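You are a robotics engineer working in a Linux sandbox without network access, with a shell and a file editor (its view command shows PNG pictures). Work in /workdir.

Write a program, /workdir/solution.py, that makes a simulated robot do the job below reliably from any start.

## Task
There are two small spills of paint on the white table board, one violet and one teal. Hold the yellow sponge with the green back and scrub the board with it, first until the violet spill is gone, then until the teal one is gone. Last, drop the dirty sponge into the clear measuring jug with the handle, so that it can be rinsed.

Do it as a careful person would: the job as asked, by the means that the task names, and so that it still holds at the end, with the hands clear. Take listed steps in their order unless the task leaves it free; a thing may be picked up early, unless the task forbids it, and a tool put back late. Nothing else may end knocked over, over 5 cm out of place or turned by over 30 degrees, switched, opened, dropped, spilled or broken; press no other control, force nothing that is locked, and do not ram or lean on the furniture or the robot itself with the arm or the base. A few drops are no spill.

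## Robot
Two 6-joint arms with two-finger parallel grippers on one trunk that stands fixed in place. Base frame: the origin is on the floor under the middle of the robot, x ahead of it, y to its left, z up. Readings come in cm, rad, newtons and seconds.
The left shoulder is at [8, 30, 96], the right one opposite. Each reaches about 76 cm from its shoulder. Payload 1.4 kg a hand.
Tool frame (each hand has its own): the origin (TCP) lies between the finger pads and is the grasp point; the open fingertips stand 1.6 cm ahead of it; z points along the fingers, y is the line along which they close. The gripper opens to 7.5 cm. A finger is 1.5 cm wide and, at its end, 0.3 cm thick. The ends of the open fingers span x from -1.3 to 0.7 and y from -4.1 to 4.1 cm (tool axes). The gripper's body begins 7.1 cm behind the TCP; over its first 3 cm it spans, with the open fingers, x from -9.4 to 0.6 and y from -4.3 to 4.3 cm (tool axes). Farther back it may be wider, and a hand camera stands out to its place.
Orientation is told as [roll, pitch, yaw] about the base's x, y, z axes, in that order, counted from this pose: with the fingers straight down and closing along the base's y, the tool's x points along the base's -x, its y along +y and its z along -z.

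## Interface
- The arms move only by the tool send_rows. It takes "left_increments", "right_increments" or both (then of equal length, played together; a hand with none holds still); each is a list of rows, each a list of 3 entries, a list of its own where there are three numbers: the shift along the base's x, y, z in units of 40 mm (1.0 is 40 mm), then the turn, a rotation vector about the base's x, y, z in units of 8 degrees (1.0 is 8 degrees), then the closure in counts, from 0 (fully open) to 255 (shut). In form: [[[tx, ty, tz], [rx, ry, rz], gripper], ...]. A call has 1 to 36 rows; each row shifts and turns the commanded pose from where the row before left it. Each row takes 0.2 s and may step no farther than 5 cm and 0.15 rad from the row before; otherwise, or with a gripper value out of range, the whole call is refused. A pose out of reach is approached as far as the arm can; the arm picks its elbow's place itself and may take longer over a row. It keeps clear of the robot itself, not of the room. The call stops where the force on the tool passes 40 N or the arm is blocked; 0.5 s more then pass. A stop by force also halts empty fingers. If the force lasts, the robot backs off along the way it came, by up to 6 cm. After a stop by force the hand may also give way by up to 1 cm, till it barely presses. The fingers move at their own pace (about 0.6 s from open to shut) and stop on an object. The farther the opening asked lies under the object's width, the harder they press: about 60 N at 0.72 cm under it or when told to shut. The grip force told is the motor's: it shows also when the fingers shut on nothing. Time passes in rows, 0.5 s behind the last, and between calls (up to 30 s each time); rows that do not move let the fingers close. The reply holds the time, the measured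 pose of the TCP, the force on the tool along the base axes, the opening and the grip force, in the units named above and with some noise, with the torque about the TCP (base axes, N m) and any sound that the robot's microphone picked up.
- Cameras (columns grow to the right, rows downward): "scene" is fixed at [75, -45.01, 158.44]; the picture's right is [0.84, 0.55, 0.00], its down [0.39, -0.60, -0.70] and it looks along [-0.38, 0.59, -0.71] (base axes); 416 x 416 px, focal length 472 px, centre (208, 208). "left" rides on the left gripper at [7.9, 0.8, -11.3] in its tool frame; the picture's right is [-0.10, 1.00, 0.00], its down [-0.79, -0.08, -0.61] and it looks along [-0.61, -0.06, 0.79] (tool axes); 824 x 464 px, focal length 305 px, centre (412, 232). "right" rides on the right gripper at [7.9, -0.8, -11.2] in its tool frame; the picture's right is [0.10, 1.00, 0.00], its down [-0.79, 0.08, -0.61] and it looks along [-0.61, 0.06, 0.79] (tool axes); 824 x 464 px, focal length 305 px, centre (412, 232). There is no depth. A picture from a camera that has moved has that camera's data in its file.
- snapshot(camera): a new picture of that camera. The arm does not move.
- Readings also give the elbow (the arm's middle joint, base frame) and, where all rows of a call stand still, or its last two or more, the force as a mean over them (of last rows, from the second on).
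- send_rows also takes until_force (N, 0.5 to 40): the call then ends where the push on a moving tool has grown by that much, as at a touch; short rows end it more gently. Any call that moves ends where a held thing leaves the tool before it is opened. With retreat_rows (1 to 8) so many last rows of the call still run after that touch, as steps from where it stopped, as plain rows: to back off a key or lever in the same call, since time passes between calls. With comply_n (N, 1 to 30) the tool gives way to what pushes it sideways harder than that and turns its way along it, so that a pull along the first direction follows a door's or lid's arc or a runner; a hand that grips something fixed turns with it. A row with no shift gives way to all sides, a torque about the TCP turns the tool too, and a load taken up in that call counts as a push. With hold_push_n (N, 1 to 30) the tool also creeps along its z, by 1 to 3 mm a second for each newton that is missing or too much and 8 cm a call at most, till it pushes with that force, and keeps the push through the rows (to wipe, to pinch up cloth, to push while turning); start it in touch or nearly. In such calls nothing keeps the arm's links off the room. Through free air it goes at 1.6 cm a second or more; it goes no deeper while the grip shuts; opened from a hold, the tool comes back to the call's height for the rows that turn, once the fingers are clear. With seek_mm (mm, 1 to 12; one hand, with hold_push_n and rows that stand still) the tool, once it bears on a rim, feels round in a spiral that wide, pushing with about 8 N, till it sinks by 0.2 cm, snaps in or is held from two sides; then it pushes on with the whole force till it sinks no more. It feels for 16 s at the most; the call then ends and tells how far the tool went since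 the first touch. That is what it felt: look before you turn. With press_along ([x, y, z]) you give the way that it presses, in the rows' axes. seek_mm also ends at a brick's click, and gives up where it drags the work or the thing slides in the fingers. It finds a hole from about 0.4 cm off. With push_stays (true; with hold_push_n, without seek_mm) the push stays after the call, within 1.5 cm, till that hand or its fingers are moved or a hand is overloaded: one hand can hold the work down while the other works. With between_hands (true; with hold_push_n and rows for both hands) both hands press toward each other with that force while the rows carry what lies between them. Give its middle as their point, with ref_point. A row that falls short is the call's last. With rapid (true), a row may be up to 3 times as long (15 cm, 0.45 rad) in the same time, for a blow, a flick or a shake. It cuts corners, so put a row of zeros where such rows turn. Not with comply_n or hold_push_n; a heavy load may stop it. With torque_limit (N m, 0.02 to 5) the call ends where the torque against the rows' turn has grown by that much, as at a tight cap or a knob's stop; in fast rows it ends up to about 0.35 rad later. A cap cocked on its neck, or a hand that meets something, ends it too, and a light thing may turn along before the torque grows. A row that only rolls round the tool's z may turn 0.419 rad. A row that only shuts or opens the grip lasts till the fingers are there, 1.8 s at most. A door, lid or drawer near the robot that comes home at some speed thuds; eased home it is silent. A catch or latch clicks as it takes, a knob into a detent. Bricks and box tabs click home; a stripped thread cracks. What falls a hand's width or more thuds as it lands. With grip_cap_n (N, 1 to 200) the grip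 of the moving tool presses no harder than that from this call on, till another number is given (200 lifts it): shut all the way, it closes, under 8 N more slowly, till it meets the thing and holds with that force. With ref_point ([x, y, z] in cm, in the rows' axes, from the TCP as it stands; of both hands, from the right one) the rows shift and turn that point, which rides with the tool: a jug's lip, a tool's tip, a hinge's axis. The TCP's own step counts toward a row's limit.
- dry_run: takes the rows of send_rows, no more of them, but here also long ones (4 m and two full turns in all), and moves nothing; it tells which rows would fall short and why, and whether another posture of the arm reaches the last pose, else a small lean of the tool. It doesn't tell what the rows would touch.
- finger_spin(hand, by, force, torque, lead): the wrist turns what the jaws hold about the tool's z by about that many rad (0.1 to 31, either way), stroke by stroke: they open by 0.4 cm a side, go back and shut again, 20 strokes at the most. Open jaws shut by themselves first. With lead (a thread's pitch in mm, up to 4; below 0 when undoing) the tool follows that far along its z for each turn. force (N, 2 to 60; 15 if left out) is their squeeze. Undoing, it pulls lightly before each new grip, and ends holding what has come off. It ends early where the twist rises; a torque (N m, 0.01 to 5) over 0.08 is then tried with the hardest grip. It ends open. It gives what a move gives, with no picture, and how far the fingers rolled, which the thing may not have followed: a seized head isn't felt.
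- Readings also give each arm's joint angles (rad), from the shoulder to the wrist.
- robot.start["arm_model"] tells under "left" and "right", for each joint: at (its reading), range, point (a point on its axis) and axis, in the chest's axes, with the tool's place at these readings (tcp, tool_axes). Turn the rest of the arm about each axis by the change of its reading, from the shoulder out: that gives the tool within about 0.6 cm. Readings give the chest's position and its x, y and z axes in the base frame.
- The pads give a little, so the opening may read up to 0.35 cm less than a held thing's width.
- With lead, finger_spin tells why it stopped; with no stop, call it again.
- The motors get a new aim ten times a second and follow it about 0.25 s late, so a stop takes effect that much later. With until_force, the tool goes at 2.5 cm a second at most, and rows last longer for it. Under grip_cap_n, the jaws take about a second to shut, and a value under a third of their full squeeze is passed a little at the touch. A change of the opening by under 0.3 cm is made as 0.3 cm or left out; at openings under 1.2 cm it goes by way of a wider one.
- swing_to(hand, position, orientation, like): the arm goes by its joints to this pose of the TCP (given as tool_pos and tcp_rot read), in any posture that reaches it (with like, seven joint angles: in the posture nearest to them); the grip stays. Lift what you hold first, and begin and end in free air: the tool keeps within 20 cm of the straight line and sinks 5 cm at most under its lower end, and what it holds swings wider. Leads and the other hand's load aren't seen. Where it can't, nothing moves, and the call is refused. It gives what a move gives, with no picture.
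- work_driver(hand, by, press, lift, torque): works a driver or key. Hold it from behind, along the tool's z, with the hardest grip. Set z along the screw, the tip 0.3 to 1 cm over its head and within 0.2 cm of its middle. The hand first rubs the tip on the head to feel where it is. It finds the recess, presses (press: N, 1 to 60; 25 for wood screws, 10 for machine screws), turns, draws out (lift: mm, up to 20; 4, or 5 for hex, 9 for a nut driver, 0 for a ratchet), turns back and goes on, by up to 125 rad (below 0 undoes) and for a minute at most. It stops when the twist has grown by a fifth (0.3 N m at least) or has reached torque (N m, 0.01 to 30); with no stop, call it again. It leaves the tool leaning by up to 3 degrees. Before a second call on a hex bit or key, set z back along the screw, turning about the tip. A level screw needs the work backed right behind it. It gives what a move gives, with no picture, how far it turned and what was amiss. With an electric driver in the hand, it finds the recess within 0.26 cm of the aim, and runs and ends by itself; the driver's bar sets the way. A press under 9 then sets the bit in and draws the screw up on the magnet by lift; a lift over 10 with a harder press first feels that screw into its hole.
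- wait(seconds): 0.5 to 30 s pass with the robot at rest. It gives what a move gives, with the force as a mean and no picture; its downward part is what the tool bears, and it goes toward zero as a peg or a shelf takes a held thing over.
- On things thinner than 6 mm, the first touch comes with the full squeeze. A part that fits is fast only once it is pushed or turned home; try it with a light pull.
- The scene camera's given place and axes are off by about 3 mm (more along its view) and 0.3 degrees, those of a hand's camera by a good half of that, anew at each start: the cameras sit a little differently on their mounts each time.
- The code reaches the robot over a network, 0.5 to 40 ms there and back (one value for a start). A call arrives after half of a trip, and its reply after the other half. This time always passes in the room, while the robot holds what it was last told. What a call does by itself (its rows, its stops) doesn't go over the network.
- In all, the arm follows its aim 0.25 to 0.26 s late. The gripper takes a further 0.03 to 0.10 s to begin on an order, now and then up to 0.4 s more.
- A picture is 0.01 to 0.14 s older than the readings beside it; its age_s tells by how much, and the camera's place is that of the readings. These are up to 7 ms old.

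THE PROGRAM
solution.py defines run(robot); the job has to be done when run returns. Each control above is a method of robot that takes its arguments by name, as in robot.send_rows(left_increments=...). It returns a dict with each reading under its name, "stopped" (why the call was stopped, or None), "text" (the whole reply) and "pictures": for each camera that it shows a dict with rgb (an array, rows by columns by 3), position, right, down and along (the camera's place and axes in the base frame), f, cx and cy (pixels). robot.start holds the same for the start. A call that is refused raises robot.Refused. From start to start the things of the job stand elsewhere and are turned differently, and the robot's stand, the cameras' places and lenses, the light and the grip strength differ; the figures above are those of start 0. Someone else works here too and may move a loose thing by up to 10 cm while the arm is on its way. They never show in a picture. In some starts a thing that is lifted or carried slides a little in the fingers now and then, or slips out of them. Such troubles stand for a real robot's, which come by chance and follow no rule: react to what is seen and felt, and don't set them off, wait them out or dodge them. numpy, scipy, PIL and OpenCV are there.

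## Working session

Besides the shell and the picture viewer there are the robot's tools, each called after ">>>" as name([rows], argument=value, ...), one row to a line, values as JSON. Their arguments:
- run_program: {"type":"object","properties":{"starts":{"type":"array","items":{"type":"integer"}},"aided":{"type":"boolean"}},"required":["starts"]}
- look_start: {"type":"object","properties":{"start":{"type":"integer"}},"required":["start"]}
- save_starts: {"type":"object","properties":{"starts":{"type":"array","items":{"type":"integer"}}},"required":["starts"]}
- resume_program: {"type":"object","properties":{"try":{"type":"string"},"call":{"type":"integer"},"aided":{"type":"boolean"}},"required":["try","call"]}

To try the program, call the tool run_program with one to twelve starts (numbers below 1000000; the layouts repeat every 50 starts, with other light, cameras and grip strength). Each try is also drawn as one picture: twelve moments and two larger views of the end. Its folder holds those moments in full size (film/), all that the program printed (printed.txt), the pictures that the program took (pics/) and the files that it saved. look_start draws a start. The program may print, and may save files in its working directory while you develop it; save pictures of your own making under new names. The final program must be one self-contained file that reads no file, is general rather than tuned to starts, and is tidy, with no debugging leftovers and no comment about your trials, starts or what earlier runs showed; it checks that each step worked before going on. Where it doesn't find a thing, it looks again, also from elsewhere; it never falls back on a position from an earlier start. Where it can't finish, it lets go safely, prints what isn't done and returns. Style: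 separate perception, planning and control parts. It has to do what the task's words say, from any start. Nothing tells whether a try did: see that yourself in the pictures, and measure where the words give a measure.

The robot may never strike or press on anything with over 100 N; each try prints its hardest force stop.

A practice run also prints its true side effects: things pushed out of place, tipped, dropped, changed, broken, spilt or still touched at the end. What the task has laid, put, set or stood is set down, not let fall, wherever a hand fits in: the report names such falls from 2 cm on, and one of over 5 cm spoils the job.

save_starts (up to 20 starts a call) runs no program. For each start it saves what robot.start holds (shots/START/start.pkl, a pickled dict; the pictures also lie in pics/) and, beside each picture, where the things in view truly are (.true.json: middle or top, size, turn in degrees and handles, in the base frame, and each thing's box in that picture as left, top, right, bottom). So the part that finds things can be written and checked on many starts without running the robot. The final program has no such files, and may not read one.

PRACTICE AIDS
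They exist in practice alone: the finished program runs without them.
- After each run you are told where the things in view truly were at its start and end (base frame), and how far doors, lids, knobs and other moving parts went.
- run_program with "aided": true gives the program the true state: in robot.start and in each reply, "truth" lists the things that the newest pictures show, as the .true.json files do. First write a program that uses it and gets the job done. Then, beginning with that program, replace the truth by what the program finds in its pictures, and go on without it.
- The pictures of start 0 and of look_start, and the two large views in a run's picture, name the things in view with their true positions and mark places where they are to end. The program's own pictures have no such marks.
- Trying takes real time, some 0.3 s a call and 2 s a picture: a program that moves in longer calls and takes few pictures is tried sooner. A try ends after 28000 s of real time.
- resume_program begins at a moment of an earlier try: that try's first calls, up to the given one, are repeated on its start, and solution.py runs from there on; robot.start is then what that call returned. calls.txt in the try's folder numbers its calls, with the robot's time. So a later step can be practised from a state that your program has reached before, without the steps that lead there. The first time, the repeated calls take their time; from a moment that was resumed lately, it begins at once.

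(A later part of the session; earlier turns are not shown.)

View /workdir/tmp/f.png

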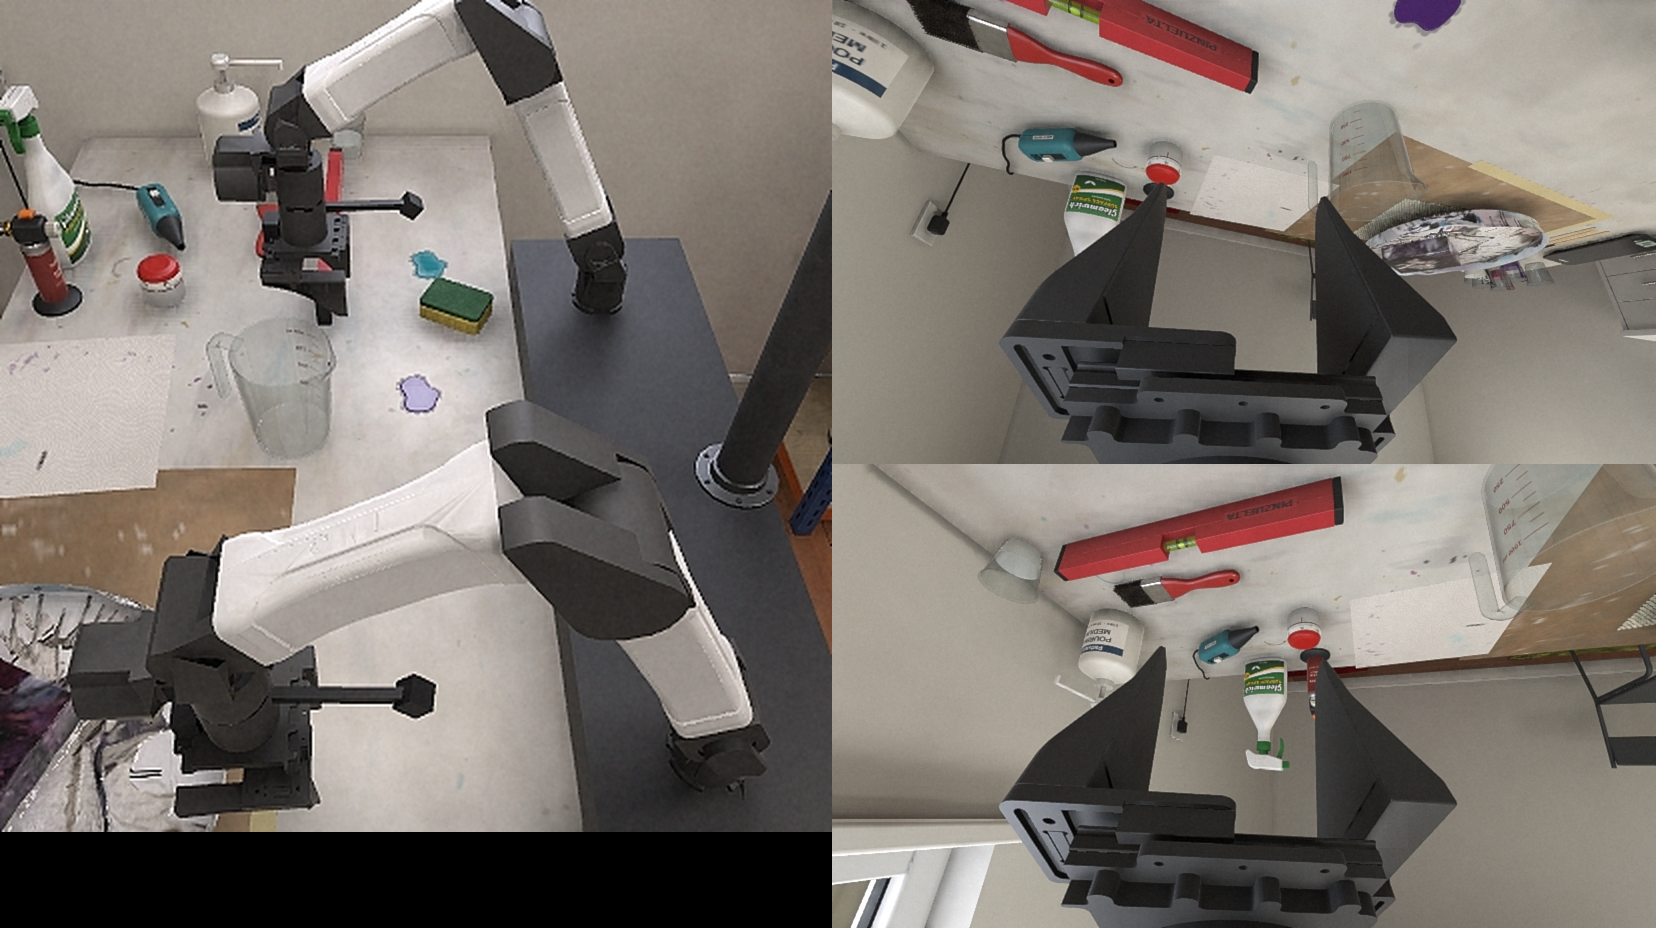

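```bash
cd /workdir && grep -n "site" src/*.py | grep -v "def \|chore" | head -40; sed -n 1,60p src/d_control.py; sed -n 368,509p src/b_perception.py
```

```text
src/b_perception.py:44:        self.frame, self.eye, self.balls, self.site = frame, frame[:3, 3], balls, site
src/b_perception.py:50:        return square_grid(self.site, SEARCH_RANGE, step)
src/b_perception.py:53:        return np.abs(places[..., :2] - self.site).max(-1) <= SEARCH_RANGE
src/c_planning.py:375:        """A pose over one of the places from which the hand and scene cameras see the site."""
src/c_planning.py:376:        plans, balls, points = [], hand_balls(held), on_board(round_grid(site, 8.0, 2.0))
src/d_control.py:20:        self.site = (eye + along * (robot.start["chest position"][2] - eye[2]) / along[2])[:2]
src/d_control.py:28:        return View(picture, frame, np.vstack(balls), self.site)
src/d_control.py:203:        self.board = Board(hull_of(round_grid(self.rig.site, SEARCH_RANGE, 6.0)), np.zeros((0, 2)))
src/d_control.py:238:        points = [on_board(round_grid(self.rig.site, 30.0, 10.0))]
src/d_control.py:461:            places = [site + distance * unit(end - site) for end in ends for distance in (12, 16, 20)
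src/d_control.py:462:                      if distance < np.linalg.norm(end - site) + 3]
src/d_control.py:463:            plan = self.planner(arm).inspection(arm.held, site, places)
# ======================================================================================
# Control
# ======================================================================================

ROW_SHIFT, ROW_TURN, MOST_ROWS = 4.0, deg(8), 36
STILL = (np.zeros(3), np.zeros(3))
MOST_RUBS, MOST_SLIPS, MOST_DRAGS, MOST_ROUNDS, MOST_STEPS_DOWN = 8, 6, 4, 16, 30
LEAST_GRIP = 2.5        # finger force, in N, under which the hand is empty


class Rig:
    """The robot with its latest readings, its two arms and its scene camera."""

    def __init__(self, robot):
        self.robot, self.readings = robot, robot.start
        self.arms = [Arm(self, side) for side in ("right", "left")]
        self.scene_pose = camera_pose(robot.start["pictures"]["scene"])
        # The scene camera is aimed over the middle of the work, at the height of the robot's chest.
        along, eye = self.scene_pose[:3, 2:].T
        self.site = (eye + along * (robot.start["chest position"][2] - eye[2]) / along[2])[:2]

    def picture(self, camera):
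        return self.robot.snapshot(camera=camera)["pictures"][camera]

    def view(self, picture, frame, viewer=None):
        """A view in which the arms are masked, with room for error except on the one that looks."""
        balls = [arm.balls + [0, 0, 0, 0.2 if arm is viewer else 1.5] for arm in self.arms]
        return View(picture, frame, np.vstack(balls), self.site)

    def look(self):
        return self.view(self.picture("scene"), self.scene_pose)


class Arm:
    """Moves one arm. Its joints are soft, so every move starts from where it measurably is."""

    def __init__(self, rig, side):
        self.rig, self.side = rig, side
        self.kinematics = Kinematics(rig.readings, side)
        self.opening = OPEN
        self.held = None            # the sponge in tool axes
        self.calibrated = False
        self.tried_grasps = []

    @property
    def angles(self):
        return np.array(self.rig.readings[f"{self.side}_joint angles"])[self.kinematics.joints]

    @property
    def pose(self):
        return self.kinematics.true_pose(self.angles)

    @property
    def balls(self):
        return self.kinematics.balls(self.angles, self.held)

    @property
    def other(self):
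        return next(arm for arm in self.rig.arms if arm is not self)

    for before, after in zip(befores, afters):
        clear = ~after.covered(on_board(grid), jug.surface, 1.5) & (distance < 10.5)
        mask, judged = paint_left(before, after, spill, colour, grid)
        marks, seen = marks | (mask & clear), seen | (judged & clear)
    found = [Spill(grid[blob].mean(0), MAP_STEP * np.sqrt(blob.sum() / np.pi), True)
             for blob in blobs(marks, 0.12 / MAP_STEP ** 2)]
    return sorted(found, key=lambda mark: -mark.radius), seen[distance < spill.radius + 1].mean()


# ---- The board and the other things on it --------------------------------------------

@dataclass(frozen=True)
class Board:
    outline: np.ndarray     # as far as it is seen
    clutter: np.ndarray     # points round whatever else is on it


def find_board(views, sponge, spills):
    """The board as the first view shows it. Other things are where no view shows it bare."""
    grid = views[0].search_grid(0.5)
    scene, *others = [view.board_map(grid) for view in views]
    outline = hull_of(grid[max(blobs(is_white(scene), 1), key=np.sum)])
    taken = (distance_outside(outline, grid) < -2.0) & ~is_white(scene) & ~np.isnan(scene[..., 0])
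    for other in others:
        taken &= grown(~is_white(other), 5)
    from_sponge = np.abs(carry(np.linalg.inv(sponge.frame), on_board(grid)))[..., :2]
    taken &= np.any(from_sponge > sponge.half[:2] + 1.2, axis=-1)
    for spill in spills:
        taken &= np.linalg.norm(grid - spill.centre, axis=-1) > spill.radius + 2.0
    taken = despeckled(taken)
    return Board(outline, grid[taken & grown(~taken, 1)])


# ---- The jug -------------------------------------------------------------------------

HANDLE_UPRIGHT = np.linspace([9.7, 10.2], [9.6, 4.0], 10)       # radius and height
HANDLE_LINE = np.vstack([np.linspace([6.3, 11.2], [8.9, 11.2], 5), HANDLE_UPRIGHT])
HANDLE_HALF_WIDTH, HANDLE_HALF_THICKNESS = 1.0, 0.4


def jug_radius(height):
    return JUG_FOOT_RADIUS + (JUG_RIM_RADIUS - JUG_FOOT_RADIUS) * height / JUG_HEIGHT


def round_axis(axis, angle, radius, height):
    """Points at these angles, radii and heights round upright axes on the board."""
    return np.stack(np.broadcast_arrays(axis[..., 0] + radius * np.cos(angle),
                                        axis[..., 1] + radius * np.sin(angle), BOARD_Z + height), -1)


@dataclass(frozen=True)
class Jug:
    axis: np.ndarray
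    handles: np.ndarray     # the headings in which the handle may point

    @cached_property
    def surface(self):
        """Points on the wall, and wherever the handle and the spout may be."""
        heights, handles = np.linspace(0, JUG_HEIGHT, 9)[:, None], self.handles[:, None]
        parts = [round_axis(self.axis, deg(np.arange(0, 360, 15)), jug_radius(heights), heights),
                 round_axis(self.axis, handles + np.pi, JUG_SPOUT_RADIUS, JUG_HEIGHT)]
        parts += [round_axis(self.axis, handles + aside, *(HANDLE_LINE[::2].T + 0.6))
                  for aside in (-0.1, 0.1)]
        return np.vstack([part.reshape(-1, 3) for part in parts])


def edge_marks(view, curves):
    """Per curve, from -1 to 1: how much of it runs on a picture edge that is darker on its left.

    Also tells which share of the curve is in sight.
    """
    normals = unit(np.gradient(view.project(curves), axis=1))[..., ::-1] * [-1, 1]
    slope = view.sample(view.shade_slope, curves)
    marks = np.sum(unit(slope) * normals, -1) ** 5 * np.minimum(np.linalg.norm(slope, axis=-1) / 0.015, 1)
    return np.nan_to_num(marks).mean(1), np.isfinite(marks).mean(1)


def jug_scores(view, places):
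    """How well the jug's outline fits at each place, up to 1.

    Each layer of the clear wall darkens what lies behind it by a few per cent, in a sharp step.
    """
    towards = view.eye[:2] - places
    azimuth = np.arctan2(towards[:, 1:], towards[:, :1])
    grazing = jug_radius(view.eye[2] - BOARD_Z) / np.linalg.norm(towards, axis=1, keepdims=True)
    spread = np.arccos(np.minimum(grazing, 0.95))
    arc, side = np.linspace(-1, 1, 14), np.linspace(0.08, 0.92, 8) * JUG_HEIGHT
    score = seen = 0.0
    for weight, angle, height in ((0.22, spread * arc, 0.0),                    # the foot
                                  (0.18, spread, side), (0.18, -spread, side[::-1]),
                                  (0.27, np.pi + (np.pi - spread) * arc, JUG_HEIGHT),
                                  (-0.15, 0.8 * spread * arc, JUG_HEIGHT)):     # the near rim
        curves = round_axis(places[:, None], azimuth + angle, jug_radius(height), height)
        marks, share = edge_marks(view, curves)
        score, seen = score + weight * marks, seen + abs(weight) * share
    return score / np.maximum(seen, 0.75)


def handle_scores(view, axis, headings):
    """For each heading, from 0 to 1: whether the handle is there, a band darker than both its sides."""
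    line = round_axis(axis, headings[:, None], *HANDLE_UPRIGHT.T)
    across = unit(np.cross(np.gradient(line, axis=1), line - view.eye))
    broadside = np.abs(np.sum(across * heading(headings[:, None] + np.pi / 2), -1, keepdims=True))
    across *= HANDLE_HALF_THICKNESS + (HANDLE_HALF_WIDTH - HANDLE_HALF_THICKNESS) * broadside
    scores = []
    for shift in np.linspace(-0.5, 0.5, 5):
        shades = [view.sample(view.log_colour, line + (shift + offset) * across).mean(-1)
                  for offset in (-1.5, 1.5, -1.0, 1.0)]
        weaker, stronger = np.sort(np.nan_to_num(np.subtract(shades[:2], shades[2:])), axis=0)
        evenness = np.maximum(weaker, 0) / np.maximum(stronger, 0.07)
        scores.append(np.mean(evenness * (stronger < 0.3), axis=1))
    return np.max(scores, axis=0)


def find_jug(views, near=None):
    """The jug where the views agree on it, or None. The first view is trusted most."""
    grid = views[0].search_grid(0.5) if near is None else square_grid(near, 14.0, 0.5)
    maps = [jug_scores(view, grid.reshape(-1, 2)).reshape(grid.shape[:2]) for view in views]
    votes = sum(np.maximum(cv2.dilate(scores, disc(3)) - 0.2, 0) for scores in maps)
    places = square_grid(grid.reshape(-1, 2)[votes.argmax()], 3.0, 0.1).reshape(-1, 2)
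    scores = np.array([jug_scores(view, places) for view in views])
    axes, weights = places[scores.argmax(1)], np.maximum(scores.max(1) - 0.3, 0)
    if weights.sum() < 0.2:
        return None
    headings = deg(np.arange(0, 360, 2))
    handle = sum(grey_dilation(handle_scores(view, axis, headings), 5, mode="wrap") ** 2
                 for view, axis, weight in zip(views, axes, weights) if weight > 0)
    likely = handle >= 0.55 * handle.max() - 0.04
    weights[0] *= 3
    return Jug(np.average(axes, axis=0, weights=weights ** 2), headings[::2][likely[::2]])


def is_sponge_in_jug(views, jug):
    """Whether two views or more see the sponge's colours low in the jug, and none sees it outside."""
    inside, sightings = on_board(jug.axis, 4.5), 0
    for view in views:
        rays = [view.rays(pixels_of(mask).mean(0)) for mask in blobs(view.sponge_coloured, 25)]
        sightings += any(np.linalg.norm(np.cross(ray, inside - view.eye)) < 3.5 for ray in rays)
    resting = find_sponge(views[0], 0.8)
    return sightings >= 2 and not (resting and np.linalg.norm(resting.centre[:2] - jug.axis) > 7.5)
```

```bash
cd /workdir && sed -n 60,230p src/d_control.py; sed -n 1,278p src/c_planning.py
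```

```text
    @property
    def feels_sponge(self):
        return self.held is not None and self.rig.readings[f"{self.side}_finger_force"] >= LEAST_GRIP

    @property
    def fell_short(self):
        return "out of reach" in self.rig.readings["text"]

    def press_at(self, tool):
        """How far the arm has to give way for a push of some 7 N. It is stiffer when it is folded."""
        reach = np.linalg.norm((tool[:3, 3] - self.kinematics.base)[:2])
        return np.clip((reach / 40) ** 2, 0.55, PRESS)

    def view_of(self, picture):
        return self.rig.view(picture, self.pose @ self.kinematics.camera, self)

    def look(self):
        return self.view_of(self.rig.picture(self.side))

    def send(self, steps):
        closure = round(255 * (1 - self.opening / OPEN))
        rows = [[(shift / ROW_SHIFT).tolist(), (spin / ROW_TURN).tolist(), closure]
                for shift, spin in steps]
        for first in range(0, len(rows), MOST_ROWS):
            reply = self.rig.robot.send_rows(**{f"{self.side}_increments": rows[first:first + MOST_ROWS]})
            self.rig.readings = reply
            if reply["stopped"]:
                kind = Slip if "left the tool" in reply["stopped"] else Setback
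                raise kind(f"the {self.side} arm {reply['stopped']}")
            if self.fell_short:
                break

    def trace(self, waypoints, pace):
        """Make the same moves as lead from the first waypoint on, at most pace cm to a row."""
        poses = [self.kinematics.read_pose(self.kinematics.solve(waypoint)) for waypoint in waypoints]
        path = poses[:1]
        for goal in poses[1:]:
            if goal is poses[-1] or not is_near(path[-1], goal, 0.01, 0.001):
                path += interpolate(path[-1], goal, pace, 0.12)
        self.send([step_between(*pair) for pair in zip(path, path[1:])] + [STILL])

    def follow(self, waypoints, pace=3.0):
        self.trace([self.pose] + waypoints, pace)

    def reach(self, goal, pace=1.0, tolerance=0.25):
        """Go straight to the goal and make up for what friction leaves of the way."""
        for _ in range(4):
            if is_near(self.pose, goal, tolerance, tolerance * deg(5)):
                break
            self.follow([goal], pace)

    def confirm(self, goal, tolerance):
        if not is_near(self.pose, goal, tolerance, tolerance * deg(6)):
            raise Shortfall(f"the {self.side} arm does not get to its pose")

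    def pinch(self, held):
        self.held, self.opening = held, pinch_opening(held)
        for _ in range(4):
            with suppress(Slip):
                self.send([STILL] * 4)
                break
        self.steady_grip()

    def steady_grip(self):
        """Ask for the opening that the fingers have, since a correction is taken for a slip."""
        if self.feels_sponge:
            opening = self.rig.readings[f"{self.side}_opening"]
            self.opening = min(opening + 0.08, pinch_opening(self.held) + 0.5)

    def release(self):
        self.held = None
        if self.opening < OPEN:
            self.opening = OPEN
            self.send([STILL] * 5)

    def keeps_push(self, move, *arguments):
        """Make a move that presses on the sponge, and tell whether the push is still on.

        The sponge can give so much that the robot stops as for a slip, and that takes the push off.
        """
        try:
            move(*arguments)
            return True
        except Slip:
            if not self.feels_sponge:
                raise
            return False
        finally:
            self.steady_grip()

    def touch_down(self, tool, press):
        """Lower the hand to about this pose, until the arm has given way by press cm."""
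        self.reach(moved(tool, UP * 4), tolerance=0.5)
        self.confirm(moved(tool, UP * 4), 2.5)
        self.follow([moved(tool, UP * 1.5)], 0.8)
        given = 0.0
        for _ in range(MOST_STEPS_DOWN):
            height = self.pose[2, 3]
            if height < tool[2, 3] - 2.5:
                break
            step = np.clip(press - given + 0.15, 0.25, 0.5)
            kept = self.keeps_push(self.send, [(-step * UP, np.zeros(3))])
            if self.fell_short:
                break
            given = max(given + step - (height - self.pose[2, 3]), 0.0) if kept else 0.0
            if given >= press:
                return
        raise Setback("the hand does not come to bear on the board")

    def wipe(self, path):
        """Go along the path with the push that was built up; after a stop, from where the hand is."""
        start, *path = path
        while path:
            lap = path[:ROWS_PER_LAP]
            kept = self.keeps_push(self.trace, [start] + lap, 2.5)
            if kept and not self.fell_short:
                start, path = lap[-1], path[len(lap):]
            else:
                reached = np.argmin([np.linalg.norm((tool - self.pose)[:2, 3]) for tool in lap])
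                lost = 0.0 if kept else self.press_at(start)
                start = moved(self.pose, UP * (lap[0][2, 3] + lost - self.pose[2, 3]))
                path = path[reached + 1:]


@dataclass
class Chore:
    """The work on one spill."""
    spill: Spill
    lookout: tuple = (None, None)   # the arm and the pose from which the place is inspected
    before: list = None             # the views from there before any scrubbing
    rubbed: tuple = ()              # the places that were scrubbed so far
    remains: list = None            # what was left at the last inspection
    clean: bool = False


class Job:
    """The steps of the job, what is known of the table, and how far the work has got."""

    def __init__(self, robot):
        self.rig = Rig(robot)
        self.sponge = self.jug = None
        self.sponge_home = None     # where the sponge was found first
        self.board = Board(hull_of(round_grid(self.rig.site, SEARCH_RANGE, 6.0)), np.zeros((0, 2)))
        self.drags = 0
        self.chores = {}            # by colour
        self.dirty = list(COLOURS)  # the colours whose turn is not over
        self.rinsing = False        # the sponge lies in the jug

    @property
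    def spills(self):
        return [chore.spill for chore in self.chores.values()]

    # ---- Moving about ----

    def planner(self, arm):
        return Planner(arm.kinematics, arm.other.balls, self.rig.scene_pose[:3, 3], self.jug, self.board)

    def travel(self, arm, goal, over_jug=False):
        for distance, angle in ((1.5, deg(6)), (4.0, deg(15))):
            if not is_near(arm.pose, goal, distance, angle):
                arm.follow(self.planner(arm).route(arm.pose, goal, arm.held, over_jug))
        arm.confirm(goal, 4.0)

    def rise(self, arm, height):
        arm.follow([moved(arm.pose, UP * height)], 1.5)

    def get_clear(self, arm):
        """Lift a hand that is down at the board or the jug."""
        tcp = arm.pose[:3, 3]
        at_jug = self.jug is not None and np.linalg.norm(tcp[:2] - self.jug.axis) < JUG_RIM_RADIUS
# ======================================================================================
# Planning
# ======================================================================================

BARRED = 1000.0         # the cost from which on a pose cannot be used
HOVER = 7.0             # how high above the board the hand and its load travel, at the least
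EDGE_MARGIN = 7.0       # how far inside the board's edge the sponge is best carried
CLUTTER_HEIGHT = 5.5    # how tall the other things near the work are taken to be
SCRUB_RADIUS, ROWS_PER_LAP = 4.5, 18
COMPASS = deg(np.arange(0, 360, 30))
BEAM_MIDDLE, BEAM_HALF = np.array([4.0, 0.0, 82.5]), np.array([12.0, 42.0, 2.5])    # it bears the arms
LIMB_RADIUS = 5.0
NEAR_BODY = 45.0        # the x up to which a hand can meet the robot's own body
PRESS = 1.5             # how far the soft arm is sent beyond what it presses on, at the most
LOOKOUTS = 4
PERCHES = ((30.0, 42.0, 106.0), (28.0, 34.0, 110.0), (38.0, 40.0, 108.0), (38.0, 24.0, 110.0),
           (30.0, 16.0, 110.0))     # x, |y| and z of a hand that is high up and near the robot
PERCH_LIMIT = 50.0                  # the |y| beyond which a wall may stand
GRASP_TILTS = deg([24, 18, 30, 36, 11, 4, -3, -10])
DRAG_LENGTH, DRAG_OPENING = 9.0, 2.0
FINGERTIP = np.array([-0.6, 0.0, 1.6])
SQUEEZED_OUT = 0.6      # how far the pinch pushes the sponge along the fingers
FINGER_BALLS = np.array([[-0.3, 0.2, 0.9, 0.9], [-0.5, 0.5, -0.7, 1.1], [-0.6, 0.8, -2.4, 1.3],
                         [-0.7, 1.1, -4.3, 1.5], [-0.8, 1.3, -6.3, 1.8], [-2.6, 0.7, -2.4, 1.4],
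                         [-4.2, 1.0, -4.9, 2.0], [-6.6, 1.0, -5.8, 1.7], [-8.5, 0.9, -6.9, 1.6]])
BODY_BALLS = np.array([[-1.2, y, -8.6, 2.3] for y in (-3.0, 0.0, 3.0)]
                      + [[-6.0, y, -8.8, 3.4] for y in (-2.0, 2.0)]
                      + [[-4.3, 0.0, -12.5, 4.0], [-4.3, 0.0, -17.0, 4.0], [-10.0, 0.0, -16.6, 4.0],
                         [1.5, 0.0, -13.5, 1.6], [4.8, 0.0, -13.0, 1.6], [8.4, 0.0, -12.2, 2.2]])


def pinch_opening(sponge):
    """The opening that squashes the sponge to about half its width, for a firm hold."""
    return 1.04 * sponge.half[1]


def hand_balls(held=None, opening=OPEN):
    """Balls in tool axes that fill the hand, its camera and the sponge that it may hold."""
    finger = FINGER_BALLS + [0, (opening if held is None else pinch_opening(held)) / 2, 0, 0]
    balls = [BODY_BALLS, finger, finger * [1, -1, 1, 1]]
    if held is not None:
        middles = list(product(*(np.linspace(1 - half, half - 1, int(half) + 1) for half in held.half)))
        balls.append(balls_at(carry(held.frame, middles), 1.45))
    return np.vstack(balls)


@dataclass(frozen=True)
class Sighting:
    """The directions, in a hand camera's axes, in which known places were seen."""
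    angles: np.ndarray
    places: np.ndarray
    directions: np.ndarray


class Kinematics:
    """An arm's joints, with the offsets that make their readings agree with the world."""

    def __init__(self, start, side):
        model = start["arm_model"][side]
        chest = pose(np.transpose(start["chest axes"]), start["chest position"])
        self.joints = [k for k, axis in enumerate(model["axis"]) if any(axis)]
        self.rest, self.limits, points, axes = (np.array(model[key], float)[self.joints]
                                                for key in ("at", "range", "point", "axis"))
        self.points, self.axes = carry(chest, points), unit(axes) @ chest[:3, :3].T
        self.tool = chest @ pose(np.transpose(model["tool_axes"]), model["tcp"])
        self.camera = np.linalg.inv(self.tool) @ camera_pose(start["pictures"][side])
        self.base, shoulder, elbow, forearm_end, side_joint, roll_joint = self.points
        wrist = roll_joint + self.axes[5] * ((side_joint - roll_joint) @ self.axes[5])
        self.wrist = carry(np.linalg.inv(self.tool), wrist)
        self.shoulder = complex(np.hypot(*(shoulder - self.base)[:2]), (shoulder - self.base)[2])
        self.lengths = np.linalg.norm(np.diff([shoulder, elbow, forearm_end, wrist], axis=0), axis=1)
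        self.signs = np.sign(self.axes[range(6), [2, 1, 1, 1, 0, 2]])
        self.zeros = self.rest - self.signs * self.posture(self.tool)
        self.limits[2, 0] = self.zeros[2] + 0.2         # the elbow is kept from straightening
        self.offsets, self.shift, self.sightings = np.zeros(6), np.zeros(3), []

    def posture(self, tool):
        """Azimuth, shoulder, elbow bend and the three wrist angles for a pose of the tool.

        The bend is negative where the pose is out of reach.
        """
        upper, fore, link = self.lengths
        wrist = carry(tool, self.wrist) - self.base
        azimuth = np.arctan2(wrist[1], wrist[0])
        hand = hand_axes(0.0, 0.0) @ tool[:3, :3].T @ turn(UP * azimuth)
        pitch, side, roll = (np.arctan2(hand[2, 0], hand[2, 2]), -np.arcsin(np.clip(hand[2, 1], -1, 1)),
                             np.arctan2(hand[0, 1], hand[1, 1]))
        reach = complex(np.hypot(*wrist[:2]), wrist[2]) + 1j * link * np.exp(-1j * pitch) - self.shoulder
        cosine = (abs(reach) ** 2 - upper ** 2 - fore ** 2) / (2 * upper * fore)
        bend = np.arccos(max(cosine, -1.0)) if cosine < 1 else 1 - cosine
        shoulder = -np.angle(reach) - np.angle(upper + fore * np.exp(1j * bend))
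        return np.array([azimuth, shoulder, bend, pitch - shoulder - bend, side, roll])

    def solve(self, tool):
        """The joint readings at which the tool truly has this pose."""
        unshifted = pose(tool[:3, :3], tool[:3, 3] - self.shift)
        return self.zeros + self.signs * self.posture(unshifted) - self.offsets

    def margin(self, angles):
        """The least angle that a joint has left; negative when out of range."""
        return min(np.min(angles - self.limits[:, 0]), np.min(self.limits[:, 1] - angles),
                   angles[2] + self.offsets[2] - self.limits[2, 0])

    def links(self, angles):
        frames = [np.eye(4)]
        for point, axis, angle in zip(self.points, self.axes, angles - self.rest):
            spin = turn(axis * angle)
            frames.append(frames[-1] @ pose(spin, point - spin @ point))
        return frames[1:]

    def read_pose(self, angles):
        """The tool's pose as the robot itself reckons it."""
        return self.links(angles)[-1] @ self.tool

    def true_pose(self, angles):
        return moved(self.read_pose(angles + self.offsets), self.shift)

    def halfway(self, first, last):
        """The pose between two others. The wrist cannot always turn the shorter way round."""
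        turned = self.true_pose((self.solve(first) + self.solve(last)) / 2)
        return pose(turned[:3, :3], (first[:3, 3] + last[:3, 3]) / 2)

    def balls(self, angles, held=None):
        """Balls that fill the whole arm."""
        joints = [carry(link, point) + self.shift
                  for link, point in zip(self.links(angles + self.offsets), self.points)]
        middles = np.vstack([np.linspace(a, b, 7) for a, b in zip(joints[1:3], joints[2:4])])
        return np.vstack([balls_at(middles, LIMB_RADIUS),
                          carry_balls(self.true_pose(angles), hand_balls(held))])

    def room_from_body(self, tool, balls):
        """The hand's room from the beam and the upper arm, both truly and as the robot reckons it."""
        angles, rooms = self.solve(tool), []
        for links in (self.links(angles), self.links(angles + self.offsets)):
            hand = carry_balls(links[-1] @ self.tool, balls)
            shoulder, elbow = carry(links[1], self.points[1]), carry(links[2], self.points[2])
            limb = np.vstack([self.base, self.base - 4 * UP, np.linspace(shoulder, elbow, 7)])
            beyond = np.maximum(np.abs(hand[:, :3] - BEAM_MIDDLE) - BEAM_HALF, 0)
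            rooms += [np.min(np.linalg.norm(beyond, axis=1) - hand[:, 3]) - 1.5,
                      room_between(hand, balls_at(limb, LIMB_RADIUS))]
        return min(rooms)

    def calibrate(self, sightings):
        """Fit the joint offsets and a small shift of the base to all that was sighted so far."""
        self.sightings += sightings
        spread = np.repeat([deg(3.5), 0.7], [6, 3])

        def misfit(values):
            self.offsets, self.shift = values[:6], values[6:]
            errors = [values / spread]
            for sighting in self.sightings:
                camera = self.true_pose(sighting.angles) @ self.camera
                local = carry(np.linalg.inv(camera), sighting.places)
                noise = deg(0.3) + 0.15 / np.linalg.norm(local, axis=1, keepdims=True)
                errors.append(((unit(local) - sighting.directions) / noise).ravel())
            return np.concatenate(errors)

        misfit(least_squares(misfit, np.zeros(9), loss="soft_l1", f_scale=2.0, x_scale=spread).x)


@dataclass(frozen=True)
class Plan:
    cost: float
    tool: np.ndarray
    sponge: Sponge = None       # for a grasp: the sponge, with x along the hand's heading
    radii: np.ndarray = None    # for scrubbing: the room to move, round the COMPASS
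    shift: np.ndarray = None    # for dragging: the way to go


def cheapest(plans):
    return min(plans, key=lambda plan: plan.cost)


def tightness(value, ample):
    return BARRED * (1 - value / ample) if value < 0 else max(0.0, 1 - value / ample) ** 2


def backed_off(tool, distance):
    return moved(tool, -distance * tool[:3, 2])


def grasp_pose(sponge, tilt, lean=0.0):
    depth = 0.8 if sponge.half[2] < 2 else 1.8
    return sponge.frame @ pose(hand_axes(0.0, tilt, lean), UP * (sponge.half[2] - depth))


def held_in(tool, sponge, forward=SQUEEZED_OUT):
    """The sponge in tool axes once the pads have centred it, squared it and pushed it forward."""
    inside = np.linalg.inv(tool) @ sponge.frame
    along, across = unit(inside[:3, 0] * [1, 0, 1]), np.array([0.0, 1.0, 0.0])
    axes = np.column_stack([along, across, np.cross(along, across)])
    return replace(sponge, frame=pose(axes, inside[:3, 3] * [1, 0, 1] + [0, 0, forward]))


def holding_over(held, place, yaw, height=0.0):
    """The tool's pose that holds the sponge level at this height above a place."""
    return pose(turn(UP * yaw), on_board(place, held.half[2] + height)) @ np.linalg.inv(held.frame)


def spiral(plan):
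    """Poses that rub on the spot first, then sweep ever wider and come back in."""
    laps = np.linspace(0, 9, 9 * ROWS_PER_LAP + 1)
    angles = 2 * np.pi * laps
    room = np.interp(angles, COMPASS, plan.radii, period=2 * np.pi)
    radii = SCRUB_RADIUS * np.interp(laps, [0, 0.5, 2, 5, 7.5, 8.7, 9], [0, 0.45, 0.55, 1, 1, 0.5, 0])
    return [moved(plan.tool, shift) for shift in np.minimum(radii, room)[:, None] * heading(angles)]


class Planner:
    """Chooses poses for one arm that it can reach and that keep clear of the robot and the things."""

    def __init__(self, kinematics, other_arm, scene_eye, jug, board):
        self.kinematics, self.other_arm, self.scene_eye = kinematics, other_arm, scene_eye
        self.jug, self.board = jug, board

    def bearing(self, place):
        towards = place[:2] - self.kinematics.base[:2]
        return np.arctan2(towards[1], towards[0])

    def room_from_clutter(self, balls):
        low = balls[balls[:, 2] - balls[:, 3] < BOARD_Z + CLUTTER_HEIGHT]
        return np.min(cdist(low[:, :2], self.board.clutter) - low[:, 3:], initial=np.inf)

    def overhang(self, tool):
        """By how much the hand is too near the board's edge for a sponge that slips to stay on it."""
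        return max(distance_outside(self.board.outline, tool[:2, 3]) + EDGE_MARGIN, 0.0)

    def is_cramped(self, grasp):
        return grasp.cost >= BARRED or self.room_from_clutter(carry_balls(grasp.tool, hand_balls())) < 0

    def risk(self, tool, balls, gap=0.5, pressing=False):
        """The cost of a pose by how near it comes to the joints' limits, the robot and the things."""
        cost = tightness(self.kinematics.margin(self.kinematics.solve(tool)), 0.3)
        if tool[0, 3] < NEAR_BODY:
            aims = [tool] + [moved(tool, -UP * (PRESS + 1))] * pressing
            cost += 2 * tightness(min(self.kinematics.room_from_body(aim, balls) for aim in aims), 2.5)
        balls = carry_balls(tool, balls)
        body = balls[:len(BODY_BALLS)]
        cost += tightness(room_between(balls, self.other_arm) - 2.0, 3.0)
        cost += 3 * np.clip(1 - self.room_from_clutter(balls) / 1.5, 0, 3) ** 2
        cost += tightness(np.min(body[:, 2] - body[:, 3]) - BOARD_Z - 2.0, 2.0)
        if self.jug is not None:
            cost += 2 * tightness(room_between(balls, balls_at(self.jug.surface, gap)), 3.0)
        return cost

    def route(self, start, goal, held, over_jug):
        """Waypoints to the goal: straight if that is safe, else higher and nearer to the robot."""
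        balls, low, high = hand_balls(held), BOARD_Z + HOVER - 1, RIM_Z + 3

        def lifted(tool, floor, pull=0.0):
            lowest = np.min(carry(tool, balls[:, :3])[:, 2] - balls[:, 3])
            return moved(tool, UP * max(floor - lowest, 0.0) - pull * heading(self.bearing(tool[:3, 3])))

        def cost(waypoints):
            legs = [interpolate(*ends, 3.0, 0.2) for ends in zip([start] + waypoints, waypoints)]
            return sum(0.1 + self.risk(tool, balls, 1.5) + 0.15 * (held is not None) * self.overhang(tool)
                       for leg in legs for tool in leg)

        routes, floors = [], [high] if over_jug else [low, RIM_Z - 3, high]
        for floor, pull in product(floors, (0.0, 5.0, 12.0, -8.0)):
            first, last = lifted(start, floor, pull), lifted(goal, floor, pull)
            middle = lifted(self.kinematics.halfway(first, last), floor)
            routes += [[first, middle, last, goal], [first, lifted(goal, low), goal]]
            if not over_jug:
                routes.append([lifted(start, low), last, goal])
        return min(routes, key=cost)

    def blind_spots(self, tool, held, points):
        """Two masks: the points that the hand camera misses, and those hidden from the scene camera."""
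        camera = tool @ self.kinematics.camera
        local = carry(np.linalg.inv(camera), points)
        arm = self.kinematics.balls(self.kinematics.solve(tool), held) + [0, 0, 0, 0.5]
        missed = (np.any(np.abs(local[:, :2]) > local[:, 2:] * [1.25, 0.7], axis=1)
                  | sight_blocked(camera[:3, 3], unit(points - camera[:3, 3]), arm))
        hidden = sight_blocked(self.scene_eye, unit(points - self.scene_eye), arm + [0, 0, 0, 1.5])
        return np.array([missed, hidden])

    def lookouts(self, points):
```

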